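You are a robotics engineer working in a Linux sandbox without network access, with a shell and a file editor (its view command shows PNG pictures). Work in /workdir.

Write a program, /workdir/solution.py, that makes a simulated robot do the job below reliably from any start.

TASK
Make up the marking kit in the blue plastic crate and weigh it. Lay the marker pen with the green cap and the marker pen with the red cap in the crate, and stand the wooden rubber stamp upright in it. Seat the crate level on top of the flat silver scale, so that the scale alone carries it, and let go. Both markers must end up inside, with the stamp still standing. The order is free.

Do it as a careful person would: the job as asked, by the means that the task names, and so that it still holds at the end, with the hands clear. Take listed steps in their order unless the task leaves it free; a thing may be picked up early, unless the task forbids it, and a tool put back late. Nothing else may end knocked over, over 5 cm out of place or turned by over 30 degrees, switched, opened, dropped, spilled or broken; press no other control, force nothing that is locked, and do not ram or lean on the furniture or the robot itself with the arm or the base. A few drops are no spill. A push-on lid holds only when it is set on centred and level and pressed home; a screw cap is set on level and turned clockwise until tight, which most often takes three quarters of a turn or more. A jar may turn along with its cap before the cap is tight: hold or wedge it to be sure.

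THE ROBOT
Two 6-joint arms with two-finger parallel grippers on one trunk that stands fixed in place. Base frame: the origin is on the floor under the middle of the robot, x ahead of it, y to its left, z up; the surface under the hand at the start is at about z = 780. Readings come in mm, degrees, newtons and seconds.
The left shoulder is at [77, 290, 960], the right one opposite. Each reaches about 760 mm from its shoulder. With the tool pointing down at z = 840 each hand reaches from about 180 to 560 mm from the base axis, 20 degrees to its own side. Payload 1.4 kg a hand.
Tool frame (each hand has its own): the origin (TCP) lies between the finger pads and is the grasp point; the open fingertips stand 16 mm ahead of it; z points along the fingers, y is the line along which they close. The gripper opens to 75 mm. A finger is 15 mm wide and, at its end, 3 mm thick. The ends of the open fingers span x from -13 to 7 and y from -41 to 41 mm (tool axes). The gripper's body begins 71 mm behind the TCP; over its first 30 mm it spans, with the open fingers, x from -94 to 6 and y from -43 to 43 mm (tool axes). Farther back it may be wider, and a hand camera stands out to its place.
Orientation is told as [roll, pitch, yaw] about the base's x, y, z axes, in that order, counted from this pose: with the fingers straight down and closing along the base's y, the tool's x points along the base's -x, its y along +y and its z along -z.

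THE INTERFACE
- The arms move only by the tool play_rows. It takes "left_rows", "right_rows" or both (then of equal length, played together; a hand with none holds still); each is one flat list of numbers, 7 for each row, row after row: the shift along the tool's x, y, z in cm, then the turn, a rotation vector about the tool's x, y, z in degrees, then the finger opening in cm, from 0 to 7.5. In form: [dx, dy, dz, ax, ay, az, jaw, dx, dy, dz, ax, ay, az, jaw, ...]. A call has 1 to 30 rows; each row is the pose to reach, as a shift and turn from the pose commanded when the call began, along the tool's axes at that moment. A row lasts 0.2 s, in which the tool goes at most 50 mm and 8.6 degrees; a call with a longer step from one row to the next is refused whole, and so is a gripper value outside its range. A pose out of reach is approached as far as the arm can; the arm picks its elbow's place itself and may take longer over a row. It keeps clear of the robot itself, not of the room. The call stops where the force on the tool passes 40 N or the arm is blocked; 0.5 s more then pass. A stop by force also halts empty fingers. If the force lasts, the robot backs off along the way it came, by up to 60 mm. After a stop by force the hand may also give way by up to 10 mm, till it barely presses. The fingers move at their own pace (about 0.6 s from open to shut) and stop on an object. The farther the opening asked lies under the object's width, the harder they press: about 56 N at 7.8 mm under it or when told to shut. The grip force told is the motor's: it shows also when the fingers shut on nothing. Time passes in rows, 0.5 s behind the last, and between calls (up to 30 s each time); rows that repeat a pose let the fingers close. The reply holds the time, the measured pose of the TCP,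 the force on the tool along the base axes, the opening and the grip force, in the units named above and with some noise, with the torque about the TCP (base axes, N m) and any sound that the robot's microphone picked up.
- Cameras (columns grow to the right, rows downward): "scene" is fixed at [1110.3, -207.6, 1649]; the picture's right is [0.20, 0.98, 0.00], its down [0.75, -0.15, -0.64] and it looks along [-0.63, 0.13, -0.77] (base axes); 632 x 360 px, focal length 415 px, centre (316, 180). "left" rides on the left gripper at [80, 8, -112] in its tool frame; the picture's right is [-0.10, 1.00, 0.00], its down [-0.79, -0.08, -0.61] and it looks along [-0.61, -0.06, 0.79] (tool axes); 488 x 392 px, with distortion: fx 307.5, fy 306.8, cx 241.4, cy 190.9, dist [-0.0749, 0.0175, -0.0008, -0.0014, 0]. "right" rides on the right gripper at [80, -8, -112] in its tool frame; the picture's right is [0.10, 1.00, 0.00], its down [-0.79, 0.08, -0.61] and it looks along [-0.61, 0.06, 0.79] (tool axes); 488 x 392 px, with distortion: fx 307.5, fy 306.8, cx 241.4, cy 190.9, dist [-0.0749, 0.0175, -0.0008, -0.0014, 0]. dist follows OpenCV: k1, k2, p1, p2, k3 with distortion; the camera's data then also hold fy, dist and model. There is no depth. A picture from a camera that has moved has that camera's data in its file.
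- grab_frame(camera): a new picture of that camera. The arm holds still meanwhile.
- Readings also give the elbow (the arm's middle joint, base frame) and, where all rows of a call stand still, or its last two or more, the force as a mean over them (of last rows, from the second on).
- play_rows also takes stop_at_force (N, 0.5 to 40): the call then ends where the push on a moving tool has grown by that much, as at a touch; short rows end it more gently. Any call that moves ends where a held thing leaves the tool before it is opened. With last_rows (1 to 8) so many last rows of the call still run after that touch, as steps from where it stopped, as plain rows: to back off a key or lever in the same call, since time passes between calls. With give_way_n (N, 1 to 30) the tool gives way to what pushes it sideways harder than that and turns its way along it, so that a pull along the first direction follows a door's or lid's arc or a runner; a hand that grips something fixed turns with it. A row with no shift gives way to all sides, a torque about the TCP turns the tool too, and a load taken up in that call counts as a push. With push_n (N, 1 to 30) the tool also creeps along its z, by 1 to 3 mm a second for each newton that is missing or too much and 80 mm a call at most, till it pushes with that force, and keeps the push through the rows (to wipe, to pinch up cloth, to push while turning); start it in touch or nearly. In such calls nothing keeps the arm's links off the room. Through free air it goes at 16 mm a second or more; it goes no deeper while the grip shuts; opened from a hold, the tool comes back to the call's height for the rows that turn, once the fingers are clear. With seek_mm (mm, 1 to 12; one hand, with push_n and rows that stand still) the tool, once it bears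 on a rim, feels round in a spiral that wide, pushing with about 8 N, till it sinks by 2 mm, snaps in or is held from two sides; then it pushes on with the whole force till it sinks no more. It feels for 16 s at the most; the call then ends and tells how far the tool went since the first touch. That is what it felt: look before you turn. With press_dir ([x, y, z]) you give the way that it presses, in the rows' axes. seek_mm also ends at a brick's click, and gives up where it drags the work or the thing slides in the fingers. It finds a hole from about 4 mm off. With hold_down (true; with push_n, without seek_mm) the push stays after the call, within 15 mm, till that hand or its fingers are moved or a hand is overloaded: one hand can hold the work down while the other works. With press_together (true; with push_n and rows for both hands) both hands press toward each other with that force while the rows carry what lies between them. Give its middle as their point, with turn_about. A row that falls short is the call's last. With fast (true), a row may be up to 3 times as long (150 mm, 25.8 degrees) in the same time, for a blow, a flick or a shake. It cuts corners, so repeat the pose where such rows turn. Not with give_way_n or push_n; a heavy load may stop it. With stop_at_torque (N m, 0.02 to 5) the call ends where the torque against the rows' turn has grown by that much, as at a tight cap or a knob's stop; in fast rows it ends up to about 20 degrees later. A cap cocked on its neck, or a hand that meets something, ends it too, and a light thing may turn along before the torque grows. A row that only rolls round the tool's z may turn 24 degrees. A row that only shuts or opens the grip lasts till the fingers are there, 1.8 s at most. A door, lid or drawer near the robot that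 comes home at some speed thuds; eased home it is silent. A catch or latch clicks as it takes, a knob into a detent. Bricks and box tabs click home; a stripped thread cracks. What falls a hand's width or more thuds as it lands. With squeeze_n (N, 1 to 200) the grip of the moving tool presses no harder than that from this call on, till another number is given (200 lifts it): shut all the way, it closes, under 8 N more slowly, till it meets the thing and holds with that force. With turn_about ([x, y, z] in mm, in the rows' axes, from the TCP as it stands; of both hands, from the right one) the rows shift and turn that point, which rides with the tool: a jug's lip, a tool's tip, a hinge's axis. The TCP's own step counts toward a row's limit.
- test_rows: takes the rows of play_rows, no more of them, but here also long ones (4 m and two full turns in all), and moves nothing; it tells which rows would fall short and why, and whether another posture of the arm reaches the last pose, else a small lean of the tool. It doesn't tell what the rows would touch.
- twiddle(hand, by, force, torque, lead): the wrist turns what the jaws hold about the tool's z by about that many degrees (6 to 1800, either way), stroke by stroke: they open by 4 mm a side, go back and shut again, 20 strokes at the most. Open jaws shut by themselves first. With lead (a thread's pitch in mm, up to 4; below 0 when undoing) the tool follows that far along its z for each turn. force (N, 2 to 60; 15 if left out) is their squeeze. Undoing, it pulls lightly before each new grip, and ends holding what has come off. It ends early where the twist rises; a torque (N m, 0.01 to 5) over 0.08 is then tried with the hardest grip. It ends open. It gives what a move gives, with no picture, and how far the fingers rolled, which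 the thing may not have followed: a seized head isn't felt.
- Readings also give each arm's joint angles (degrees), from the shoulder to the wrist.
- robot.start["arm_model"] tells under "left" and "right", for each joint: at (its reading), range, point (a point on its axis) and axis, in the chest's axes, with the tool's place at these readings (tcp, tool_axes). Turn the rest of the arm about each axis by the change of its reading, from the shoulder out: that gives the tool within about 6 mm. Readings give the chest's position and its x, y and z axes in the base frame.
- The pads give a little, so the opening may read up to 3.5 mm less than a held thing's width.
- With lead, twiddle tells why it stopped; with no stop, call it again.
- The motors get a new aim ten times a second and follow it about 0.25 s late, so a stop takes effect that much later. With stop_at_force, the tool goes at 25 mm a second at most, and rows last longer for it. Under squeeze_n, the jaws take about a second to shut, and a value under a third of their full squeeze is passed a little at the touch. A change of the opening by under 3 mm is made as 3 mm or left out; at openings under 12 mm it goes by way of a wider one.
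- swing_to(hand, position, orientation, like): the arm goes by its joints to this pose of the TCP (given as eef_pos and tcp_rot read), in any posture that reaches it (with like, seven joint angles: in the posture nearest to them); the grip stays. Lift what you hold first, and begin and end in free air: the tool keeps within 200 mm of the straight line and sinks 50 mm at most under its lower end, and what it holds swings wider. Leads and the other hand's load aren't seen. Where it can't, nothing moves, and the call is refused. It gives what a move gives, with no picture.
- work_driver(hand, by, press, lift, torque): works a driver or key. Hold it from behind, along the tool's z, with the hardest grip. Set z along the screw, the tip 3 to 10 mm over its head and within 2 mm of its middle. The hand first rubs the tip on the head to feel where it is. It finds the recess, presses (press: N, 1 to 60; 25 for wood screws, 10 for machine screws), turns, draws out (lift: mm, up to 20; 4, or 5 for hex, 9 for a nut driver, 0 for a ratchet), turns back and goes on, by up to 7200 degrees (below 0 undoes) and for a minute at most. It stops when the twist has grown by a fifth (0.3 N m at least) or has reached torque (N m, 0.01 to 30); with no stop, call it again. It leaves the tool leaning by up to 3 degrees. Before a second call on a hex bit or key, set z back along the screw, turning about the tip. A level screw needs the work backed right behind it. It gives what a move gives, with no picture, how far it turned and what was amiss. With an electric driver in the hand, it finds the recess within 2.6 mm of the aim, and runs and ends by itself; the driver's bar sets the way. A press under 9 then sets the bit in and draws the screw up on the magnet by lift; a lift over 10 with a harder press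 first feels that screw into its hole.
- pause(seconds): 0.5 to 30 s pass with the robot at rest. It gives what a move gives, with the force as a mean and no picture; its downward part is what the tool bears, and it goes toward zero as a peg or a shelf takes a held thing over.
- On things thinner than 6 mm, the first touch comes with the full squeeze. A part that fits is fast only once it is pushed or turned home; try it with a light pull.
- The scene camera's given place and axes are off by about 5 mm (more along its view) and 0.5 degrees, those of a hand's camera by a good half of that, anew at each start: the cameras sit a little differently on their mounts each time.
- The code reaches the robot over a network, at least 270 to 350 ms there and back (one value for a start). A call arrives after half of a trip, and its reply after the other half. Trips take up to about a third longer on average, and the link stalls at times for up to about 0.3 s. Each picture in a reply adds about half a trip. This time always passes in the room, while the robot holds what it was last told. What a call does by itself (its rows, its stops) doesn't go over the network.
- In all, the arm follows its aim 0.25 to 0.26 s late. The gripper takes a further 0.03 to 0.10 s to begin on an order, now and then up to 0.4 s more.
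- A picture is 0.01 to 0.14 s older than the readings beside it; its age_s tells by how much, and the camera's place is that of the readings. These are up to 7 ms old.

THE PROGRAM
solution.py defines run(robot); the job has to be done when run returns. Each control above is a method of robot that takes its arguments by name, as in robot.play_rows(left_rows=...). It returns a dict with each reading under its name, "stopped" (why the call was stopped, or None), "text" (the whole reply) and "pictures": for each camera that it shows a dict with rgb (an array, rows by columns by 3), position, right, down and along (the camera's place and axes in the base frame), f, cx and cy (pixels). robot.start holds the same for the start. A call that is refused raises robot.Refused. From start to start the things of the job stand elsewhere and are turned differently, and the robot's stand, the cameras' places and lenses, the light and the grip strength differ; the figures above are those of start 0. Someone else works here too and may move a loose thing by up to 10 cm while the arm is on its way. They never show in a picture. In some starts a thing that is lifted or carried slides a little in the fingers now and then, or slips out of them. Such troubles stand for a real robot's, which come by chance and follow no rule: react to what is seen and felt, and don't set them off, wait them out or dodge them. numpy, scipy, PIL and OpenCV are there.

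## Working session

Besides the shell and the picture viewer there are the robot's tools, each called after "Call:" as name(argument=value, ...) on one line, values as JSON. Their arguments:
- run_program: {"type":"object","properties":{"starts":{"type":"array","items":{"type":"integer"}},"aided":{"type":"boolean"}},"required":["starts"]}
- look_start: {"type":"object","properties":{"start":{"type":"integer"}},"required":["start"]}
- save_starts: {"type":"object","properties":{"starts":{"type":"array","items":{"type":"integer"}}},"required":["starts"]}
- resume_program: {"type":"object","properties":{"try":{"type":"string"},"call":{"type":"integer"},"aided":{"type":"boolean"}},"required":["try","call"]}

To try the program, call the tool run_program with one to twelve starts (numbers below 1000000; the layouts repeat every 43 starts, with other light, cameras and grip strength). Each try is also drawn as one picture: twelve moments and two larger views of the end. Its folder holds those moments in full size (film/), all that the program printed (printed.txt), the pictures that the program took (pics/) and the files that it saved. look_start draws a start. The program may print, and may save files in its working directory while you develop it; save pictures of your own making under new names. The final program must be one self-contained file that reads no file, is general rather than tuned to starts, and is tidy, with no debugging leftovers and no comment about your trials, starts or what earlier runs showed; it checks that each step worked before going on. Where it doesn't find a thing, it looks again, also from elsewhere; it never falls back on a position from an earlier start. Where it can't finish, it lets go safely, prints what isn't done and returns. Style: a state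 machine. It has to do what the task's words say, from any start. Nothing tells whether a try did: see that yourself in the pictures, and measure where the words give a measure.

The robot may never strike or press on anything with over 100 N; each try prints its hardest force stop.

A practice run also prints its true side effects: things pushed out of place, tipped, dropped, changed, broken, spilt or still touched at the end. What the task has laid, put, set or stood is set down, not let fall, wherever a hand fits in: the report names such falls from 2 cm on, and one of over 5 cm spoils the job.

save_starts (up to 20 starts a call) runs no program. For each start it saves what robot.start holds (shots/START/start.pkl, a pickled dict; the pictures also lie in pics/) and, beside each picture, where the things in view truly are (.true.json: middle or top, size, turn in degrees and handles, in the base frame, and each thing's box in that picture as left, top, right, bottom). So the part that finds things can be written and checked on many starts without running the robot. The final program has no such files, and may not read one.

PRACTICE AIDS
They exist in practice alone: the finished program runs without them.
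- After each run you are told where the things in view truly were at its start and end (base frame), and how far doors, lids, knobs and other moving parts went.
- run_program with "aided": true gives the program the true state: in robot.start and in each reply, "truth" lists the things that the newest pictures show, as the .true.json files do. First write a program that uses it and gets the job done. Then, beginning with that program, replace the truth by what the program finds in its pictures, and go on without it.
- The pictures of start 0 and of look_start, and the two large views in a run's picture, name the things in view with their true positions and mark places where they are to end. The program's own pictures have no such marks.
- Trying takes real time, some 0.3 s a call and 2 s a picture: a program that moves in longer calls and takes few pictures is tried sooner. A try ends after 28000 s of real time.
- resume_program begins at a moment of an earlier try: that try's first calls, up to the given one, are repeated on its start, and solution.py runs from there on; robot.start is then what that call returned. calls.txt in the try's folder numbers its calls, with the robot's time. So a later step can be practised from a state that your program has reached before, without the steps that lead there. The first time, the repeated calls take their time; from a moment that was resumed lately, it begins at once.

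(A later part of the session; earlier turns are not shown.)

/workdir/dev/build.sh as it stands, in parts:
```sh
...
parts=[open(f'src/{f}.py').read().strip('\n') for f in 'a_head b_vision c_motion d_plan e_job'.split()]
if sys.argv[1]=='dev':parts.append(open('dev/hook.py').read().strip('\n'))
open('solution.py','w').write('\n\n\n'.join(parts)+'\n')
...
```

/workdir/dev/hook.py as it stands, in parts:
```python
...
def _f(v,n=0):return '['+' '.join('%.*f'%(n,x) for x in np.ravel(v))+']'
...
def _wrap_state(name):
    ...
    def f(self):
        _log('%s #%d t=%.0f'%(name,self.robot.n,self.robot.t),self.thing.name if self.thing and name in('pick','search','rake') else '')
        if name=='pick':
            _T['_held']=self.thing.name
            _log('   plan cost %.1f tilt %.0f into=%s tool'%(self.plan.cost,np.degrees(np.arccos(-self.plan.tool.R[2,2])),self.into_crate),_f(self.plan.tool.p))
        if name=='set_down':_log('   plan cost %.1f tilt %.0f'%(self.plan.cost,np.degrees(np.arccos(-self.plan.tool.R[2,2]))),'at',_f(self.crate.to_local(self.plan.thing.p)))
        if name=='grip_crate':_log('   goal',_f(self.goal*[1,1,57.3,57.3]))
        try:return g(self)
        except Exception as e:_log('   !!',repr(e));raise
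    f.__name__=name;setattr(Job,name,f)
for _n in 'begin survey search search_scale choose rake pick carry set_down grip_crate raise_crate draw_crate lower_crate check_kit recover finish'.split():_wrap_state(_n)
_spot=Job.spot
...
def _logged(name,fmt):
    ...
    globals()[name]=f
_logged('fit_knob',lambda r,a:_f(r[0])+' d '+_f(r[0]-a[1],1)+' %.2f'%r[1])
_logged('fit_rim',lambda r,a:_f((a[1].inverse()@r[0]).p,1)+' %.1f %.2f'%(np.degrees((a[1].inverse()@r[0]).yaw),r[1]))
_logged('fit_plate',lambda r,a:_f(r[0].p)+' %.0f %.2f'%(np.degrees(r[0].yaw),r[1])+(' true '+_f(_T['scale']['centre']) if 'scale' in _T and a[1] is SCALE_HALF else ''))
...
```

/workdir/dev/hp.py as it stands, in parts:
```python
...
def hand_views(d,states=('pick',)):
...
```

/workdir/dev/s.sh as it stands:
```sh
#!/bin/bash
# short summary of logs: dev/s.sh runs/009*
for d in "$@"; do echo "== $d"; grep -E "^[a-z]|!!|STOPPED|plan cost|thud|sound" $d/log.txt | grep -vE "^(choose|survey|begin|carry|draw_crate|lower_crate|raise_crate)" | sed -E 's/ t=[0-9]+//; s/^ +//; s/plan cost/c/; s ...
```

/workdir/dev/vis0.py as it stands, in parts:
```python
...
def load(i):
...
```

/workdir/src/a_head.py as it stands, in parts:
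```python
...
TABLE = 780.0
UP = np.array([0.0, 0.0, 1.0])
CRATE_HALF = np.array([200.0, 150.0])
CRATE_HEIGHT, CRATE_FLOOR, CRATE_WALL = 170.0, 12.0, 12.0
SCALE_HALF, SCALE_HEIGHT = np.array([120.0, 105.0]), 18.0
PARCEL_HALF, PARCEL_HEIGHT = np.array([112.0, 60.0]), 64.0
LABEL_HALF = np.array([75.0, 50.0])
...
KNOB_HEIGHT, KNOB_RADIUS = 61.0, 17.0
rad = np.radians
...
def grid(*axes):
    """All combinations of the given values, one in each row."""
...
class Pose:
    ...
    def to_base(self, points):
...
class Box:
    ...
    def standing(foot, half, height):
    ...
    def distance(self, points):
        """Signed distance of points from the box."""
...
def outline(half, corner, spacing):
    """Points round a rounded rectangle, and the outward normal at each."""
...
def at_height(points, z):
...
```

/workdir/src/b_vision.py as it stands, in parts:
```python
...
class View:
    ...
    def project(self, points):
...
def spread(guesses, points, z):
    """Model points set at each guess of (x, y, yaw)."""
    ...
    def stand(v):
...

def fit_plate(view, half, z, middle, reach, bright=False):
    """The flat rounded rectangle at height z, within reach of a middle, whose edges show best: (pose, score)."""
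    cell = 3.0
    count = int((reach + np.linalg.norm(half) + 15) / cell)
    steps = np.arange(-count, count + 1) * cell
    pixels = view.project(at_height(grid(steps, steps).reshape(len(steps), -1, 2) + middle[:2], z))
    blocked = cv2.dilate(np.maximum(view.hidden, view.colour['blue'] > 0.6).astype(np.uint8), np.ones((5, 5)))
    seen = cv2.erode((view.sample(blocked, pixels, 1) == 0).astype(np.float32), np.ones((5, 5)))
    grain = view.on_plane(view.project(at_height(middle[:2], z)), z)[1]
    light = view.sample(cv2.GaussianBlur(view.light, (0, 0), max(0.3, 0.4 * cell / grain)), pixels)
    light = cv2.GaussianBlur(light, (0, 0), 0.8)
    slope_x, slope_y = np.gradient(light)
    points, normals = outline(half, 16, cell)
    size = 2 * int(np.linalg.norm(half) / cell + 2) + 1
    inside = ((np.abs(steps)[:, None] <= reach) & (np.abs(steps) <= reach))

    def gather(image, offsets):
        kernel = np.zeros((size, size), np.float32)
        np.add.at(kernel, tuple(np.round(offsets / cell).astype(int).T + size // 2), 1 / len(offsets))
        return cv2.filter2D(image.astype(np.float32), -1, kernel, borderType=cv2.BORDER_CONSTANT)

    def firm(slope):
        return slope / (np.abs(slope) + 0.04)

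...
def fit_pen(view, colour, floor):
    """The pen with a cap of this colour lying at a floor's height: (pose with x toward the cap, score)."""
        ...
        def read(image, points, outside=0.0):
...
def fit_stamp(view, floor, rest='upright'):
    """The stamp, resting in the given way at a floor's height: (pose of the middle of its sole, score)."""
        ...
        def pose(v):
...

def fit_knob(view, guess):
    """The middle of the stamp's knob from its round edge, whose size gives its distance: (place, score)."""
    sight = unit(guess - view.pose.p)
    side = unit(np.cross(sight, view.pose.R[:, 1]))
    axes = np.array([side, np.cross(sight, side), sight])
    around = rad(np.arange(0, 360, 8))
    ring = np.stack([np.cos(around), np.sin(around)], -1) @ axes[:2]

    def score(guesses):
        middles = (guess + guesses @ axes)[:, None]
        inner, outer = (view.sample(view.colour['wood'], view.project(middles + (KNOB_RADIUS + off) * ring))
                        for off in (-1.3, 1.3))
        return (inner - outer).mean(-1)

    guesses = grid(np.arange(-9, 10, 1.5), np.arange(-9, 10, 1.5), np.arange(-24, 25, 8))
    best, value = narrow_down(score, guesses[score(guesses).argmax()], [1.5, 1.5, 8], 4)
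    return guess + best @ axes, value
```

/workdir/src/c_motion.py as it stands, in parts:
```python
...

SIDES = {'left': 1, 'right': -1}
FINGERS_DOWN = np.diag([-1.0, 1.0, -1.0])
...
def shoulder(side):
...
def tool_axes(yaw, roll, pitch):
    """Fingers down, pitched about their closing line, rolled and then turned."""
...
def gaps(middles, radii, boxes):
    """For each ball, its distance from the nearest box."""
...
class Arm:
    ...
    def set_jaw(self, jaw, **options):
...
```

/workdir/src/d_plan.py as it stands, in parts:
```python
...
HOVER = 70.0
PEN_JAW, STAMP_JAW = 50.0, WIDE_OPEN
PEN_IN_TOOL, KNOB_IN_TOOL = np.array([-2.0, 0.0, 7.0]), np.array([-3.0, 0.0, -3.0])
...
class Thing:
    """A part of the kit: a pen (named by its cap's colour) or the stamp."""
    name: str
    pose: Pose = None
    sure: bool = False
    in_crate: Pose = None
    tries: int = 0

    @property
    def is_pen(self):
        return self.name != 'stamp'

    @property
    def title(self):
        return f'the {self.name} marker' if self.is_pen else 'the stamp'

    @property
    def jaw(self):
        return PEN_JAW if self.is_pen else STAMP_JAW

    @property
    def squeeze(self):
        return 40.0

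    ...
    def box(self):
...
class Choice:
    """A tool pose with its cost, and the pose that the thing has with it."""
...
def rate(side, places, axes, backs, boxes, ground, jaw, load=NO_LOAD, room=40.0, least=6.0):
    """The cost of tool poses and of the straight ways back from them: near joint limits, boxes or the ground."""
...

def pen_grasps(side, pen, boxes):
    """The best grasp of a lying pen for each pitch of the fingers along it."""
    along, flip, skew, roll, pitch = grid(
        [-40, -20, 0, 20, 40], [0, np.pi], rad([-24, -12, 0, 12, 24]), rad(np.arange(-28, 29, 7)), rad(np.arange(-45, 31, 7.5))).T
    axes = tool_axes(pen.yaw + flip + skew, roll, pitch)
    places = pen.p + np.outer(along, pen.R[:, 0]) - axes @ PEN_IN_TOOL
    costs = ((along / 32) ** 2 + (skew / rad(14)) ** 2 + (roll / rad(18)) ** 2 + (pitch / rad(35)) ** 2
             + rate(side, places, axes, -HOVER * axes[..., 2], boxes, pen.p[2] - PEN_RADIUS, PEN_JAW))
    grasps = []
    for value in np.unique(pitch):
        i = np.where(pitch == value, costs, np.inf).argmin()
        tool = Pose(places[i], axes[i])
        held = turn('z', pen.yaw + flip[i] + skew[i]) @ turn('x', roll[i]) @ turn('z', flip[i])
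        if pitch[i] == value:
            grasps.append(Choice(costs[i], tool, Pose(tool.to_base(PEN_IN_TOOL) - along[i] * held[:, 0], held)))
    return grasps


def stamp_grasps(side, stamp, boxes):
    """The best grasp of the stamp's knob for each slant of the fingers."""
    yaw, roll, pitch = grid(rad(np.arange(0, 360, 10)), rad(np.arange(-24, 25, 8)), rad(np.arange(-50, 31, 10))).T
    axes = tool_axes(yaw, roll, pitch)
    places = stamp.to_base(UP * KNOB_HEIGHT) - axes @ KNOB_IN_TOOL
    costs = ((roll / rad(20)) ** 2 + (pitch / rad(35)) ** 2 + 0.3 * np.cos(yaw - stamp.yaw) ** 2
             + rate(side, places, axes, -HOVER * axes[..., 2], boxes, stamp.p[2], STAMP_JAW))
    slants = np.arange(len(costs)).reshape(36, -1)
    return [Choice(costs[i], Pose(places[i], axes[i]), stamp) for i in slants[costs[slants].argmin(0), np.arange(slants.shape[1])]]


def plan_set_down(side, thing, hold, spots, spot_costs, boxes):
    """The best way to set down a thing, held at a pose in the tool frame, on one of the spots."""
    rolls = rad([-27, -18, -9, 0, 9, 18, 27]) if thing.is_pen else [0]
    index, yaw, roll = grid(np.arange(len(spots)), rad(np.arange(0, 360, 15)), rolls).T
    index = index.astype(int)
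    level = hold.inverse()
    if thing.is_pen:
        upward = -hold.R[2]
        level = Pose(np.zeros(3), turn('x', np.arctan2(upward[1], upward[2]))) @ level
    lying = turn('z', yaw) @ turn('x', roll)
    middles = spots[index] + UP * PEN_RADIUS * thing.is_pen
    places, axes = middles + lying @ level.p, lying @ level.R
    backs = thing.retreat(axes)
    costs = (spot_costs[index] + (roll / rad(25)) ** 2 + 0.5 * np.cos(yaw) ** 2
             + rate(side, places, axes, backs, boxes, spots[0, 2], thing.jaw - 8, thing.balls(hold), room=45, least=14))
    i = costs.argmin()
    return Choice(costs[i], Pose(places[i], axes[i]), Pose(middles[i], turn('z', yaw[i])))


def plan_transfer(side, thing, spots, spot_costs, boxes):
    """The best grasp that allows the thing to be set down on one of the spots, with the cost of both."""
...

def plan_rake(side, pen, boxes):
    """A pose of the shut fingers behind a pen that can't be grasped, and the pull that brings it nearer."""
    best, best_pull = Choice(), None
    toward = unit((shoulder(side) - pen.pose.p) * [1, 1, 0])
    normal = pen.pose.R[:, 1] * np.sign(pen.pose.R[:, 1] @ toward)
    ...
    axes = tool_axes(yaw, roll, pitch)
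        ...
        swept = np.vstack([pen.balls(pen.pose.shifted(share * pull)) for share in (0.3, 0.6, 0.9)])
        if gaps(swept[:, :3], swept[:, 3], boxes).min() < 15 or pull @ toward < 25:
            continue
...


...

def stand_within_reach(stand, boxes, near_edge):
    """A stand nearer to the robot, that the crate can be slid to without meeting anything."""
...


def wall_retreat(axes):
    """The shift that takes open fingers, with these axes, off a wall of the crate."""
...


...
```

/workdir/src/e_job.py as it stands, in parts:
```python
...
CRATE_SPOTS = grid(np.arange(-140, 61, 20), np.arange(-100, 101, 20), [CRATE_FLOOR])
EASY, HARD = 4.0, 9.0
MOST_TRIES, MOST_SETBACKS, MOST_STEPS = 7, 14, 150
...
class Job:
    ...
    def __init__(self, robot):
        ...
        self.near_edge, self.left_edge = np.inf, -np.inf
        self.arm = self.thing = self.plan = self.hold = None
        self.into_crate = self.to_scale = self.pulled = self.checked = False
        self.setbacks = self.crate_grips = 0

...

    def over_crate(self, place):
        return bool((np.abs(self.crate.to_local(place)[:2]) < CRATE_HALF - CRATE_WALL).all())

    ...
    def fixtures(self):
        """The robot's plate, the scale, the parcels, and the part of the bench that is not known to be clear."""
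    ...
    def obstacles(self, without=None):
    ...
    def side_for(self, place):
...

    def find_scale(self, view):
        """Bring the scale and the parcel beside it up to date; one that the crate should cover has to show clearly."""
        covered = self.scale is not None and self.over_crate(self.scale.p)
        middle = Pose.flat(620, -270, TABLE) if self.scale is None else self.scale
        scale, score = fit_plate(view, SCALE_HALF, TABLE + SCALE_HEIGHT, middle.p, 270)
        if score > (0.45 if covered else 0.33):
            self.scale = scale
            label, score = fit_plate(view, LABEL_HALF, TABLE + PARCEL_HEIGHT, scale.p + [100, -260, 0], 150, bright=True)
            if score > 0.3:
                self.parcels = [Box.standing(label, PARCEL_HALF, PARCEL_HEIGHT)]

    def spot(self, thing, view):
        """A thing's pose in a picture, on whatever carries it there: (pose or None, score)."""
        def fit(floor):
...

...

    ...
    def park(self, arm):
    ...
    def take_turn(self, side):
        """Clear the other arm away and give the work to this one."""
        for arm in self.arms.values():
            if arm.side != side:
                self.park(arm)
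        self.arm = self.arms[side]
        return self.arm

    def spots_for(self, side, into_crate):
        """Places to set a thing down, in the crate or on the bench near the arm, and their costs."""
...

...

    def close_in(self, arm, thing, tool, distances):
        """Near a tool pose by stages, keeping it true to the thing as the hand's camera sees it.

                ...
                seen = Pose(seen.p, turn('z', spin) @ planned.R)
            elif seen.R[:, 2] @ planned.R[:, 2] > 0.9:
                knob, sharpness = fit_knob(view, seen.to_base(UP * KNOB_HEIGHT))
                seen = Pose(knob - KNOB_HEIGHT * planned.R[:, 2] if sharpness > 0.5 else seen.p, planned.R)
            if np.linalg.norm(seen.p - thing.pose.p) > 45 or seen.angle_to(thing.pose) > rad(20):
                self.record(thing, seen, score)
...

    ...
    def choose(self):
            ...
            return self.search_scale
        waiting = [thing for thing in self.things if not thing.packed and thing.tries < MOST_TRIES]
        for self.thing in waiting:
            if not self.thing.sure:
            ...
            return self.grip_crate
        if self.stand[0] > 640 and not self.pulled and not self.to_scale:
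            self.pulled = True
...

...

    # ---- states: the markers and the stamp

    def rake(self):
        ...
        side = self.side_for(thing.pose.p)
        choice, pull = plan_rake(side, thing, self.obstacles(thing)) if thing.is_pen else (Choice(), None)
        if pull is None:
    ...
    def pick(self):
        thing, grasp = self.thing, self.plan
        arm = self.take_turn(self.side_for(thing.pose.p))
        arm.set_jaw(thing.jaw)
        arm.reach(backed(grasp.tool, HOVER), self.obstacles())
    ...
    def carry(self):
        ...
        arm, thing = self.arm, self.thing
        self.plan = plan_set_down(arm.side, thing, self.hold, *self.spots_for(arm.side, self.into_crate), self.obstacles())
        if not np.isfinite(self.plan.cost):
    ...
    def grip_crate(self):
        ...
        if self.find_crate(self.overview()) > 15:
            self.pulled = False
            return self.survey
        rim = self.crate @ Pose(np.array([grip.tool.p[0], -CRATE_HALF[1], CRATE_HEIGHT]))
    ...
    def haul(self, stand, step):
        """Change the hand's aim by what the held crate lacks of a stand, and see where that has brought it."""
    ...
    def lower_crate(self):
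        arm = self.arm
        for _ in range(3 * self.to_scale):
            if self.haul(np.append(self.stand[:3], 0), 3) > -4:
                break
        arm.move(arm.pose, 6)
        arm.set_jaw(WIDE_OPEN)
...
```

```bash
cd /workdir; cat > dev/ed.py <<'E'
class Ed:
    def __init__(s,p):s.p='/workdir/'+p;s.s=open(s.p).read()
    def rep(s,a,b):
        assert s.s.count(a)==1,(s.s.count(a),a)
        s.s=s.s.replace(a,b);s.save();return s
    def cut(s,a,b,new):
        i=s.s.index(a);j=s.s.index(b,i+1) if b else len(s.s);s.s=s.s[:i]+new+s.s[j:];s.save();return s
    def save(s):open(s.p,'w').write(s.s)
E
python3 - <<'E'
import sys;sys.path.insert(0,'dev')
from ed import Ed
e=Ed('src/b_vision.py')
e.rep('''def fit_plate(view, half, z, middle, reach, bright=False):
    """The flat rounded rectangle at height z, within reach of a middle, whose edges show best: (pose, score)."""''','''def fit_plate(view, half, z, middle, reach, clear_of, bright=False):
    """The flat rounded rectangle at height z, near a middle and clear of a box, whose edges show best: (pose, score)."""''')
e.rep('''    pixels = view.project(at_height(grid(steps, steps).reshape(len(steps), -1, 2) + middle[:2], z))
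''','''    places = at_height(grid(steps, steps).reshape(len(steps), -1, 2) + middle[:2], z)
    pixels = view.project(places)
''')
e.rep('''    inside = ((np.abs(steps)[:, None] <= reach) & (np.abs(steps) <= reach))
''','''    inside = (np.abs(steps)[:, None] <= reach) & (np.abs(steps) <= reach) & (clear_of.distance(places) > 0.7 * half[1])
''')

e=Ed('src/d_plan.py')
e.cut('def stamp_grasps','def plan_set_down','''def stamp_grasps(side, stamp, boxes):
    """The best grasp of the stamp's knob for each slant of the fingers to its handle."""
    yaw, roll, pitch = grid(rad(np.arange(0, 360, 10)), rad(np.arange(-24, 25, 8)), rad(np.arange(-50, 51, 10))).T
    axes = tool_axes(yaw, roll, pitch)
    handle = stamp.R[:, 2] @ axes
    aside, slant = np.arcsin(handle[:, 1]), np.arctan2(handle[:, 0], -handle[:, 2])
    places = stamp.to_base(UP * KNOB_HEIGHT) - axes @ KNOB_IN_TOOL
    costs = ((aside / rad(18)) ** 2 + (roll / rad(40)) ** 2 + (pitch / rad(35)) ** 2 + 0.3 * np.cos(yaw - stamp.yaw) ** 2
             + rate(side, places, axes, -HOVER * axes[..., 2], boxes, places[:, 2].min() - stamp.p[2] + TABLE, STAMP_JAW))
    costs[(np.abs(aside) > rad(25)) | (np.abs(slant) > rad(65))] = np.inf
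    kinds = 100 * np.round(aside / rad(8)) + np.round(slant / rad(10))
    return [Choice(costs[i], Pose(places[i], axes[i]), stamp) for i in best_of_each(kinds, costs)]


'''.replace('places[:, 2].min() - stamp.p[2] + TABLE','ground').replace("    handle = stamp","    ground = min(stamp.p[2], stamp.to_base(UP * KNOB_HEIGHT)[2] - KNOB_RADIUS)\n    handle = stamp"))
e.rep('''def pen_grasps(''','''def best_of_each(kinds, costs):
    """For each kind that has a finite cost, the index of its least."""
    return [np.where(kinds == kind, costs, np.inf).argmin() for kind in np.unique(kinds[np.isfinite(costs)])]


def pen_grasps(''')
e.rep('''    for value in np.unique(pitch):
        i = np.where(pitch == value, costs, np.inf).argmin()
''','''    for i in best_of_each(pitch, costs):
''')
e.rep('''        if pitch[i] == value:
            grasps.append(''','''        grasps.append(''')
e.rep("(skew / rad(14)) ** 2 + (roll","(skew / rad(14)) ** 2 * (1 + (pitch / rad(25)) ** 2) + (roll")
e.cut('def stand_within_reach','def wall_retreat','''def overreach(stands, loads):
    """How far crate stands lie beyond the easy reach of the arms for their loads, which are (side, thing)."""
    return np.max([np.linalg.norm(stands[..., :2] - shoulder(side)[:2], axis=-1) - (640 if thing.is_pen else 580)
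                   for side, thing in loads], axis=0)


def stand_within_reach(stand, loads, boxes, near_edge):
    """A stand nearer to the robot, that the crate can be slid to without meeting anything."""
    dx, dy, yaw = grid(np.arange(-200, 1, 10), np.arange(-30, 61, 10), [0, -stand[2] / 2, -stand[2]]).T
    stands = stand + np.stack([dx, dy, yaw, 0 * yaw], -1)
    rim = at_height(outline(CRATE_HALF, 14, 15)[0], 0)
    free = np.min([gaps(spread(stand + share * (stands - stand), rim, TABLE + 9), 0, boxes) for share in (0.4, 0.7, 1)], (0, 2))
    costs = ((np.maximum(overreach(stands, loads) + 15, 0) / 20) ** 2 + (dx / 150) ** 2 + (dy / 40) ** 2
             + (stands[:, 2] / rad(12)) ** 2 + (np.maximum(40 - free, 0) / 10) ** 2
             + (np.maximum(near_edge + 80 - stands[:, 0], 0) / 5) ** 2)
    return stands[costs.argmin()]


''')
e.rep('''def plan_rake(side, pen, boxes):''','''def plan_rake(side, pen, boxes, near_edge):''')
e.rep('''.min() < 15 or pull @ toward < 25:''','''.min() < 15 or pull @ toward < 25 or pen.pose.p[0] + pull[0] < near_edge + 130:''')

e=Ed('src/e_job.py')
e.cut('    def find_scale','    def spot','''    def find_scale(self, view):
        """Bring the scale and the parcel beside it up to date; if the crate should cover it, it has to show clearly."""
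        crate = Box.standing(self.crate, CRATE_HALF, CRATE_HEIGHT)
        covered = self.scale is not None and crate.distance(self.scale.p + 30 * UP) < 70
        middle = np.array([620.0, -270, TABLE]) if self.scale is None else self.scale.p - [0, 150 * covered, 0]
        scale, score = fit_plate(view, SCALE_HALF, TABLE + SCALE_HEIGHT, middle, 270 if self.scale is None else 160, crate)
        if score > (0.48 if covered else 0.36):
            self.scale = scale
            label, score = fit_plate(view, LABEL_HALF, TABLE + PARCEL_HEIGHT, scale.p + [100, -250, 0], 150, crate, bright=True)
            if score > 0.3:
                self.parcels = [Box.standing(label, PARCEL_HALF, PARCEL_HEIGHT)]

''')
e.cut('    def spots_for','    def close_in','''    def spots_for(self, side, thing, into_crate):
        """Places to set a thing down, in the crate or on the bench near the arm, and their costs."""
        if into_crate:
            return self.crate.to_base(CRATE_SPOTS), ((CRATE_SPOTS[:, :2] - BEST_SPOTS[thing.name]) ** 2).sum(-1) / 90 ** 2
        across = self.stand[1] + SIDES[side] * np.arange(240, 421, 30)
        spots = grid(max(self.near_edge + 50, 400) + np.arange(0, 121, 30), across, [TABLE])
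        return spots, ((np.linalg.norm((spots - shoulder(side))[:, :2], axis=1) - 380) / 110) ** 2

    def options(self, thing):
        """Ways to move a thing, as (choice, side, into the crate): straight in, or first to a handier place."""
        near = self.side_for(thing.pose.p)
        awkward = np.linalg.norm((thing.pose.p - shoulder(near))[:2]) > 540 or not thing.upright or self.to_scale
        ways = [(near, True, 0), (OTHER[near], True, 1)] + [(near, False, EASY)] * bool(awkward and thing.tries < 4)
        for side, into_crate, extra in ways:
            choice = plan_transfer(side, thing, *self.spots_for(side, thing, into_crate), self.obstacles(thing))
            choice.cost += extra
            yield choice, side, into_crate

''')
e.cut('        if self.stand[0] > 640 and','    # ---- states: the markers','''        loads = [(self.side_for(thing.pose.p), thing) for thing in waiting]
        if overreach(self.stand, loads) > 35 and self.crate_grips < 2 and not self.to_scale:
            self.goal = stand_within_reach(self.stand, loads, self.fixtures() + [t.box() for t in waiting], self.near_edge)
            if overreach(self.goal, loads) < overreach(self.stand, loads) - 20:
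                return self.grip_crate
        return self.choose_thing

    def choose_thing(self):
        """Take the first thing that is easy to move, else the least hard one."""
        self.plan, self.thing, self.checked = Choice(), self.waiting[0], False
        for thing, (choice, side, into_crate) in ((t, option) for t in self.waiting for option in self.options(t)):
            if choice.cost < self.plan.cost:
                self.plan, self.thing, self.side, self.into_crate = choice, thing, side, into_crate
            if choice.cost < EASY:
                break
        self.thing.tries += 1
        return self.pick if np.isfinite(self.plan.cost) else self.rake

''')
e.rep('''        waiting = [thing for thing in self.things if not thing.packed and thing.tries < MOST_TRIES]
''','''        waiting = self.waiting
''')
e.rep('''    def over_crate(self''','''    @property
    def waiting(self):
        return [thing for thing in self.things if not thing.packed and thing.tries < MOST_TRIES]

    def over_crate(self''')
e.rep("plan_rake(side, thing, self.obstacles(thing))","plan_rake(side, thing, self.obstacles(thing), self.near_edge)")
e.rep("        arm = self.take_turn(self.side_for(thing.pose.p))\n        arm.set_jaw(thing.jaw)","        arm = self.take_turn(self.side)\n        arm.set_jaw(thing.jaw)")
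e.rep("*self.spots_for(arm.side, self.into_crate)","*self.spots_for(arm.side, thing, self.into_crate)")
e.rep("self.arm = self.thing = self.plan = self.hold = None","self.side = self.arm = self.thing = self.plan = self.hold = None")
e.rep("self.to_scale = self.pulled = self.checked","self.to_scale = self.checked")
e.rep("            self.pulled = False\n","")
e.rep("EASY, HARD = 4.0, 9.0","BEST_SPOTS = {'green': (0, -55), 'red': (-100, -15), 'stamp': (-10, 55)}\nEASY = 4.5")
e.rep('''        for _ in range(3 * self.to_scale):
            if self.haul(np.append(self.stand[:3], 0), 3) > -4:
                break
''','''        for lean in rad([3, 0, 0]) if self.to_scale else []:
            if self.haul(np.append((self.stand + 0.7 * (self.goal - self.stand))[:3], lean), 3) > -4 and not lean:
                break
''')
e=Ed('src/c_motion.py')
e.rep("SIDES = {'left': 1, 'right': -1}","SIDES, OTHER = {'left': 1, 'right': -1}, {'left': 'right', 'right': 'left'}")
e=Ed('src/d_plan.py')
e.rep('''    @property
    def packed(self):
        return self.in_crate is not None and (self.is_pen or self.in_crate.R[2, 2] > 0.9)
''','''    @property
    def upright(self):
        return self.pose.R[2, 2] > 0.9

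    @property
    def packed(self):
        return self.in_crate is not None and self.upright
''')
e=Ed('src/e_job.py')
e.cut('''        for arm in self.arms.values():
            if arm.side != side:''','        self.arm = self.arms[side]','        self.park(self.arms[OTHER[side]])\n')
e.rep('''            elif seen.R[:, 2] @ planned.R[:, 2] > 0.9:
                knob, sharpness = fit_knob(view, seen.to_base(UP * KNOB_HEIGHT))
                seen = Pose(knob - KNOB_HEIGHT * planned.R[:, 2] if sharpness > 0.5 else seen.p, planned.R)
''','''            elif seen.R[:, 2] @ planned.R[:, 2] > 0.95:
                seen = Pose(seen.to_base(UP * KNOB_HEIGHT) - KNOB_HEIGHT * planned.R[:, 2], planned.R)
''')
e=Ed('src/b_vision.py');e.cut('def fit_knob',None,'')
e=Ed('dev/hook.py');e.cut("_logged('fit_knob'","_logged('fit_rim'","");e.rep("search_scale choose rake","search_scale choose choose_thing rake")
e.rep("self.into_crate),_f(self.plan.tool.p))","self.into_crate),_f(self.plan.tool.p),self.side[0])")
E
cat > dev/t.py <<'E'
exec(open('dev/hp.py').read())
import os
D=pickle.load(open('dev/hand.pkl','rb')) if os.path.exists('dev/hand.pkl') else {}
for d in sorted(glob.glob('runs/0[0-9][0-9]_*')):
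    if d<'runs/008' or d in D or not os.path.exists(d+'/log.txt'):continue
    D[d]=[]
    for h in hand_views(d,('pick','search','set_down','check_kit')):
        v=h['view'];pen=h['name']!='stamp';floor=h['true'][2]-(9 if pen else 39)
        if floor<770:continue
        p,s=fit_pen(v,h['name'],floor) if pen else fit_stamp(v,floor)
        if s<0.75:continue
        side='left' if 'left' in h['file'] else 'right'
        D[d].append(dict(side=side,tool=(h['tool'].p,h['tool'].R),cam=v.pose.p,est=p.p+UP*39*(not pen),true=h['true'],state=h['state'].split()[0],name=h['name']))
pickle.dump(D,open('dev/hand.pkl','wb'));print(sum(map(len,D.values())))
E
cp dev/t.py dev/collect.py; python3 dev/collect.py; dev/build.sh dev
```

```text
69
1457 solution.py
```

Call:
run_program(starts=[0,2,7,12,17,18], aided=true)

```text
start 0: the program ran to its end; ended at 287 s after 130 calls; force stops 0; side effects: none; picture: runs/012_start0/film.png
truly, at the start (base frame, mm): marker pen middle [373.0, -314.0, 789.0], turned 159.0 degrees; route crate top [616.0, -50.0, 792.0], turned 0.0 degrees; marker pen middle [564.0, 260.0, 789.0], turned -67.0 degrees; rubber stamp middle [397.0, 147.0, 819.0], turned -112.0 degrees; plastic crate middle [616.0, -50.0, 865.0], turned 0.0 degrees; kitchen scale middle [610.0, -350.0, 789.0], turned -92.0 degrees; kitchen scale tare button middle [517.0, -414.0, 799.0], slid to -0.0 (shut 0.0, open 2.0)
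truly, at the end (base frame, mm): marker pen middle [593.0, -343.0, 818.0], turned -42.0 degrees; route crate top [605.0, -334.0, 810.0], turned -1.0 degrees; marker pen middle [476.0, -323.0, 818.0], turned -71.0 degrees; rubber stamp middle [612.0, -251.0, 849.0], turned 35.0 degrees; plastic crate middle [605.0, -334.0, 883.0], turned -1.0 degrees; kitchen scale middle [610.0, -350.0, 789.0], turned -92.0 degrees
truly, parts that move: kitchen scale tare button slides from 0 (shut) to 2 (open) mm: -0 at the start, -0 to 2 on the way, 2 at the end; print key slides from 0 (shut) to 3 (open) mm: -0 at the start, -0 to -0 on the way, -0 at the end; printer lid turns from 0 (shut) to 105 (open) degrees: -0 at the start, -0 to -0 on the way, -0 at the end
solution.py:1412: RuntimeWarning: invalid value encountered in arccos
  if name=='set_down':_log('   plan cost %.1f tilt %.0f'%(self.plan.cost,np.degrees(np.arccos(-self.plan.tool.R[2,2]))),'at',_f(self.crate.to_local(self.plan.thing.p)))
Done: the kit is in the crate, and the crate on the scale.
calls 130 pics 39 clock 282.2 setbacks 0

start 2: the program ran to its end; ended at 467 s after 200 calls; force stops 0; side effects: stamp tipped; picture: runs/012_start2/film.png
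truly, at the start (base frame, mm): marker pen middle [405.0, -177.0, 789.0], turned -104.0 degrees; route crate top [560.0, 190.0, 792.0], turned 0.0 degrees; marker pen middle [600.0, 420.0, 789.0], turned 0.0 degrees; rubber stamp middle [486.0, 388.0, 819.0], turned 3.0 degrees; plastic crate middle [560.0, 190.0, 865.0], turned 0.0 degrees; kitchen scale middle [591.0, -108.0, 789.0], turned -82.0 degrees; kitchen scale tare button middle [511.0, -188.0, 799.0], slid to -0.0 (shut 0.0, open 2.0)
truly, at the end (base frame, mm): marker pen middle [591.0, -128.0, 818.0], turned -159.0 degrees; route crate top [595.0, -95.0, 810.0], turned 0.0 degrees; marker pen middle [495.0, -66.0, 819.0], turned 76.0 degrees; plastic crate middle [595.0, -95.0, 883.0], turned 0.0 degrees; kitchen scale middle [591.0, -108.0, 789.0], turned -82.0 degrees
truly, parts that move: kitchen scale tare button slides from 0 (shut) to 2 (open) mm: -0 at the start, -0 to 2 on the way, 2 at the end; print key slides from 0 (shut) to 3 (open) mm: -0 at the start, -0 to -0 on the way, -0 at the end; printer lid turns from 0 (shut) to 105 (open) degrees: -0 at the start, -0 to -0 on the way, -0 at the end; void key slides from 0 (shut) to 3 (open) mm: -0 at the start, -0 to -0 on the way, -0 at the end
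Setback in carry: the left arm was stopped: stopped in row 10 (left hand): the held thing left the tool; the commanded pose is now the measured one
Setback in search: the stamp is not to be found
Setback in search: the stamp is not to be found
Setback in search: the stamp is not to be found
Not done: the stamp is not standing in the crate
calls 200 pics 66 clock 463.1 setbacks 4

start 7: the program ran to its end; ended at 394 s after 170 calls; force stops 0; side effects: marker was dropped, not set down; marker pen was let fall 8 cm into its place; picture: runs/012_start7/film.png
truly, at the start (base frame, mm): marker pen middle [421.0, -329.0, 789.0], turned -146.0 degrees; route crate top [628.0, -76.0, 792.0], turned -177.0 degrees; marker pen middle [743.0, 193.0, 789.0], turned -105.0 degrees; rubber stamp middle [436.0, 157.0, 819.0], turned -57.0 degrees; plastic crate middle [628.0, -76.0, 865.0], turned -177.0 degrees; kitchen scale middle [648.0, -393.0, 789.0], turned -76.0 degrees; kitchen scale tare button middle [576.0, -481.0, 799.0], slid to -0.0 (shut 0.0, open 2.0)
truly, at the end (base frame, mm): marker pen middle [648.0, -398.0, 820.0], turned 133.0 degrees; route crate top [645.0, -382.0, 810.0], turned 178.0 degrees; marker pen middle [717.0, -259.0, 818.0], turned -2.0 degrees; rubber stamp middle [702.0, -319.0, 849.0], turned 60.0 degrees; plastic crate middle [645.0, -382.0, 883.0], turned 178.0 degrees; kitchen scale middle [648.0, -393.0, 789.0], turned -76.0 degrees
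truly, parts that move: kitchen scale tare button slides from 0 (shut) to 2 (open) mm: -0 at the start, -0 to 2 on the way, 2 at the end; print key slides from 0 (shut) to 3 (open) mm: -0 at the start, -0 to -0 on the way, -0 at the end; printer lid turns from 0 (shut) to 105 (open) degrees: -0 at the start, -0 to -0 on the way, -0 at the end
Setback in set_down: the left arm was stopped: stopped in row 7 (left hand): the held thing left the tool; the commanded pose is now the measured one
Setback in rake: the red marker is out of reach
Setback in rake: the red marker is out of reach
Setback in rake: the red marker is out of reach
Setback in rake: the red marker is out of reach
Setback in rake: the red marker is out of reach
Not done: the red marker is not lying in the crate
calls 170 pics 51 clock 393.4 setbacks 6

start 12: the program ran to its end; ended at 316 s after 141 calls; force stops 0; side effects: none; picture: runs/012_start12/film.png
truly, at the start (base frame, mm): marker pen middle [405.0, -338.0, 789.0], turned -173.0 degrees; route crate top [697.0, 50.0, 792.0], turned 1.0 degrees; marker pen middle [717.0, 279.0, 789.0], turned -11.0 degrees; rubber stamp middle [461.0, 352.0, 819.0], turned 126.0 degrees; plastic crate middle [697.0, 50.0, 865.0], turned 1.0 degrees; kitchen scale middle [666.0, -293.0, 789.0], turned 82.0 degrees
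truly, at the end (base frame, mm): marker pen middle [668.0, -268.0, 818.0], turned -40.0 degrees; route crate top [659.0, -275.0, 810.0], turned 0.0 degrees; marker pen middle [556.0, -319.0, 818.0], turned -115.0 degrees; rubber stamp middle [676.0, -220.0, 849.0], turned 91.0 degrees; plastic crate middle [659.0, -275.0, 883.0], turned 0.0 degrees; kitchen scale middle [666.0, -293.0, 789.0], turned 82.0 degrees
truly, parts that move: kitchen scale tare button slides from 0 (shut) to 2 (open) mm: -0 at the start, -0 to 2 on the way, 2 at the end; print key slides from 0 (shut) to 3 (open) mm: -0 at the start, -0 to -0 on the way, -0 at the end
Setback in pick: the fingers did not get the stamp (23 mm)
Done: the kit is in the crate, and the crate on the scale.
calls 141 pics 42 clock 315.3 setbacks 1

start 17: the program ran to its end; ended at 222 s after 108 calls; force stops 0; side effects: none; picture: runs/012_start17/film.png
truly, at the start (base frame, mm): marker pen middle [325.0, -293.0, 789.0], turned 142.0 degrees; route crate top [460.0, 90.0, 792.0], turned 0.0 degrees; marker pen middle [500.0, 320.0, 789.0], turned 0.0 degrees; rubber stamp middle [369.0, 307.0, 819.0], turned -52.0 degrees; plastic crate middle [460.0, 90.0, 865.0], turned 0.0 degrees; kitchen scale middle [515.0, -217.0, 789.0], turned -176.0 degrees; kitchen scale tare button middle [441.0, -132.0, 799.0], slid to -0.0 (shut 0.0, open 2.0); wrapped parcel middle [615.0, -440.0, 812.0], turned -89.0 degrees
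truly, at the end (base frame, mm): marker pen middle [528.0, -186.0, 818.0], turned -39.0 degrees; route crate top [529.0, -192.0, 810.0], turned 0.0 degrees; marker pen middle [503.0, -67.0, 820.0], turned 0.0 degrees; rubber stamp middle [599.0, -195.0, 849.0], turned -21.0 degrees; plastic crate middle [529.0, -192.0, 883.0], turned 0.0 degrees; kitchen scale middle [515.0, -217.0, 789.0], turned -176.0 degrees; print key middle [575.0, 570.0, 871.0], slid to -0.0 (shut 0.0, open 3.0)
truly, parts that move: kitchen scale tare button slides from 0 (shut) to 2 (open) mm: -0 at the start, -0 to 2 on the way, 2 at the end; print key slides from 0 (shut) to 3 (open) mm: -0 at the start, -0 to -0 on the way, -0 at the end; printer lid turns from 0 (shut) to 105 (open) degrees: -0 at the start, -0 to -0 on the way, -0 at the end
solution.py:1412: RuntimeWarning: invalid value encountered in arccos
  if name=='set_down':_log('   plan cost %.1f tilt %.0f'%(self.plan.cost,np.degrees(np.arccos(-self.plan.tool.R[2,2]))),'at',_f(self.crate.to_local(self.plan.thing.p)))
Done: the kit is in the crate, and the crate on the scale.
calls 108 pics 33 clock 221.0 setbacks 0

start 18: the program ran to its end; ended at 241 s after 110 calls; force stops 0; side effects: none; picture: runs/012_start18/film.png
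truly, at the start (base frame, mm): marker pen middle [279.0, -410.0, 789.0], turned 68.0 degrees; route crate top [497.0, -50.0, 792.0], turned 0.0 degrees; marker pen middle [594.0, 221.0, 789.0], turned 134.0 degrees; rubber stamp middle [300.0, 197.0, 819.0], turned -91.0 degrees; plastic crate middle [497.0, -50.0, 865.0], turned 0.0 degrees; kitchen scale middle [497.0, -320.0, 789.0], turned 90.0 degrees; kitchen scale tare button middle [587.0, -252.0, 799.0], slid to -0.0 (shut 0.0, open 2.0)
truly, at the end (base frame, mm): marker pen middle [505.0, -330.0, 818.0], turned 135.0 degrees; route crate top [504.0, -311.0, 810.0], turned -1.0 degrees; marker pen middle [398.0, -322.0, 819.0], turned 91.0 degrees; rubber stamp middle [534.0, -272.0, 849.0], turned 72.0 degrees; plastic crate middle [503.0, -311.0, 883.0], turned -1.0 degrees; kitchen scale middle [497.0, -320.0, 789.0], turned 90.0 degrees
truly, parts that move: kitchen scale tare button slides from 0 (shut) to 2 (open) mm: -0 at the start, -0 to 2 on the way, 2 at the end; print key slides from 0 (shut) to 3 (open) mm: -0 at the start, -0 to -0 on the way, -0 at the end; printer lid turns from 0 (shut) to 105 (open) degrees: -0 at the start, -0 to -0 on the way, -0 at the end
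Done: the kit is in the crate, and the crate on the scale.
calls 110 pics 32 clock 240.2 setbacks 0
```

```bash
cd /workdir; dev/s.sh runs/010*
```

```text
== runs/010*
grep: runs/010*/log.txt: No such file or directory
```

```bash
cd /workdir; ls; ls runs | tail -20; cat dev/s.sh; cat dev/build.sh
```

```text
dev
log.txt
pics
runs
shots
solution.py
src
start0
003_start0
004_start18
005_start10
005_start18
006_start4
007_start4
008_start4
009_start0
009_start10
009_start2
009_start3
012_start0
012_start12
012_start17
012_start18
012_start2
012_start7
#!/bin/bash
# short summary of logs: dev/s.sh runs/009*
for d in "$@"; do echo "== $d"; grep -E "^[a-z]|!!|STOPPED|plan cost|thud|sound" $d/log.txt | grep -vE "^(choose|survey|begin|carry|draw_crate|lower_crate|raise_crate)" | sed -E 's/ t=[0-9]+//; s/^ +//; s/plan cost/c/; s/into=True tool//; s/into=False tool/RELAY/' | tr '\n' ';' | cut -c1-1500; echo; done
#!/bin/bash
cd /workdir
python3 - "$1" <<'P'
import sys
parts=[open(f'src/{f}.py').read().strip('\n') for f in 'a_head b_vision c_motion d_plan e_job'.split()]
if sys.argv[1]=='dev':parts.append(open('dev/hook.py').read().strip('\n'))
open('solution.py','w').write('\n\n\n'.join(parts)+'\n')
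P
python3 -c "import solution" && wc -l solution.py
```

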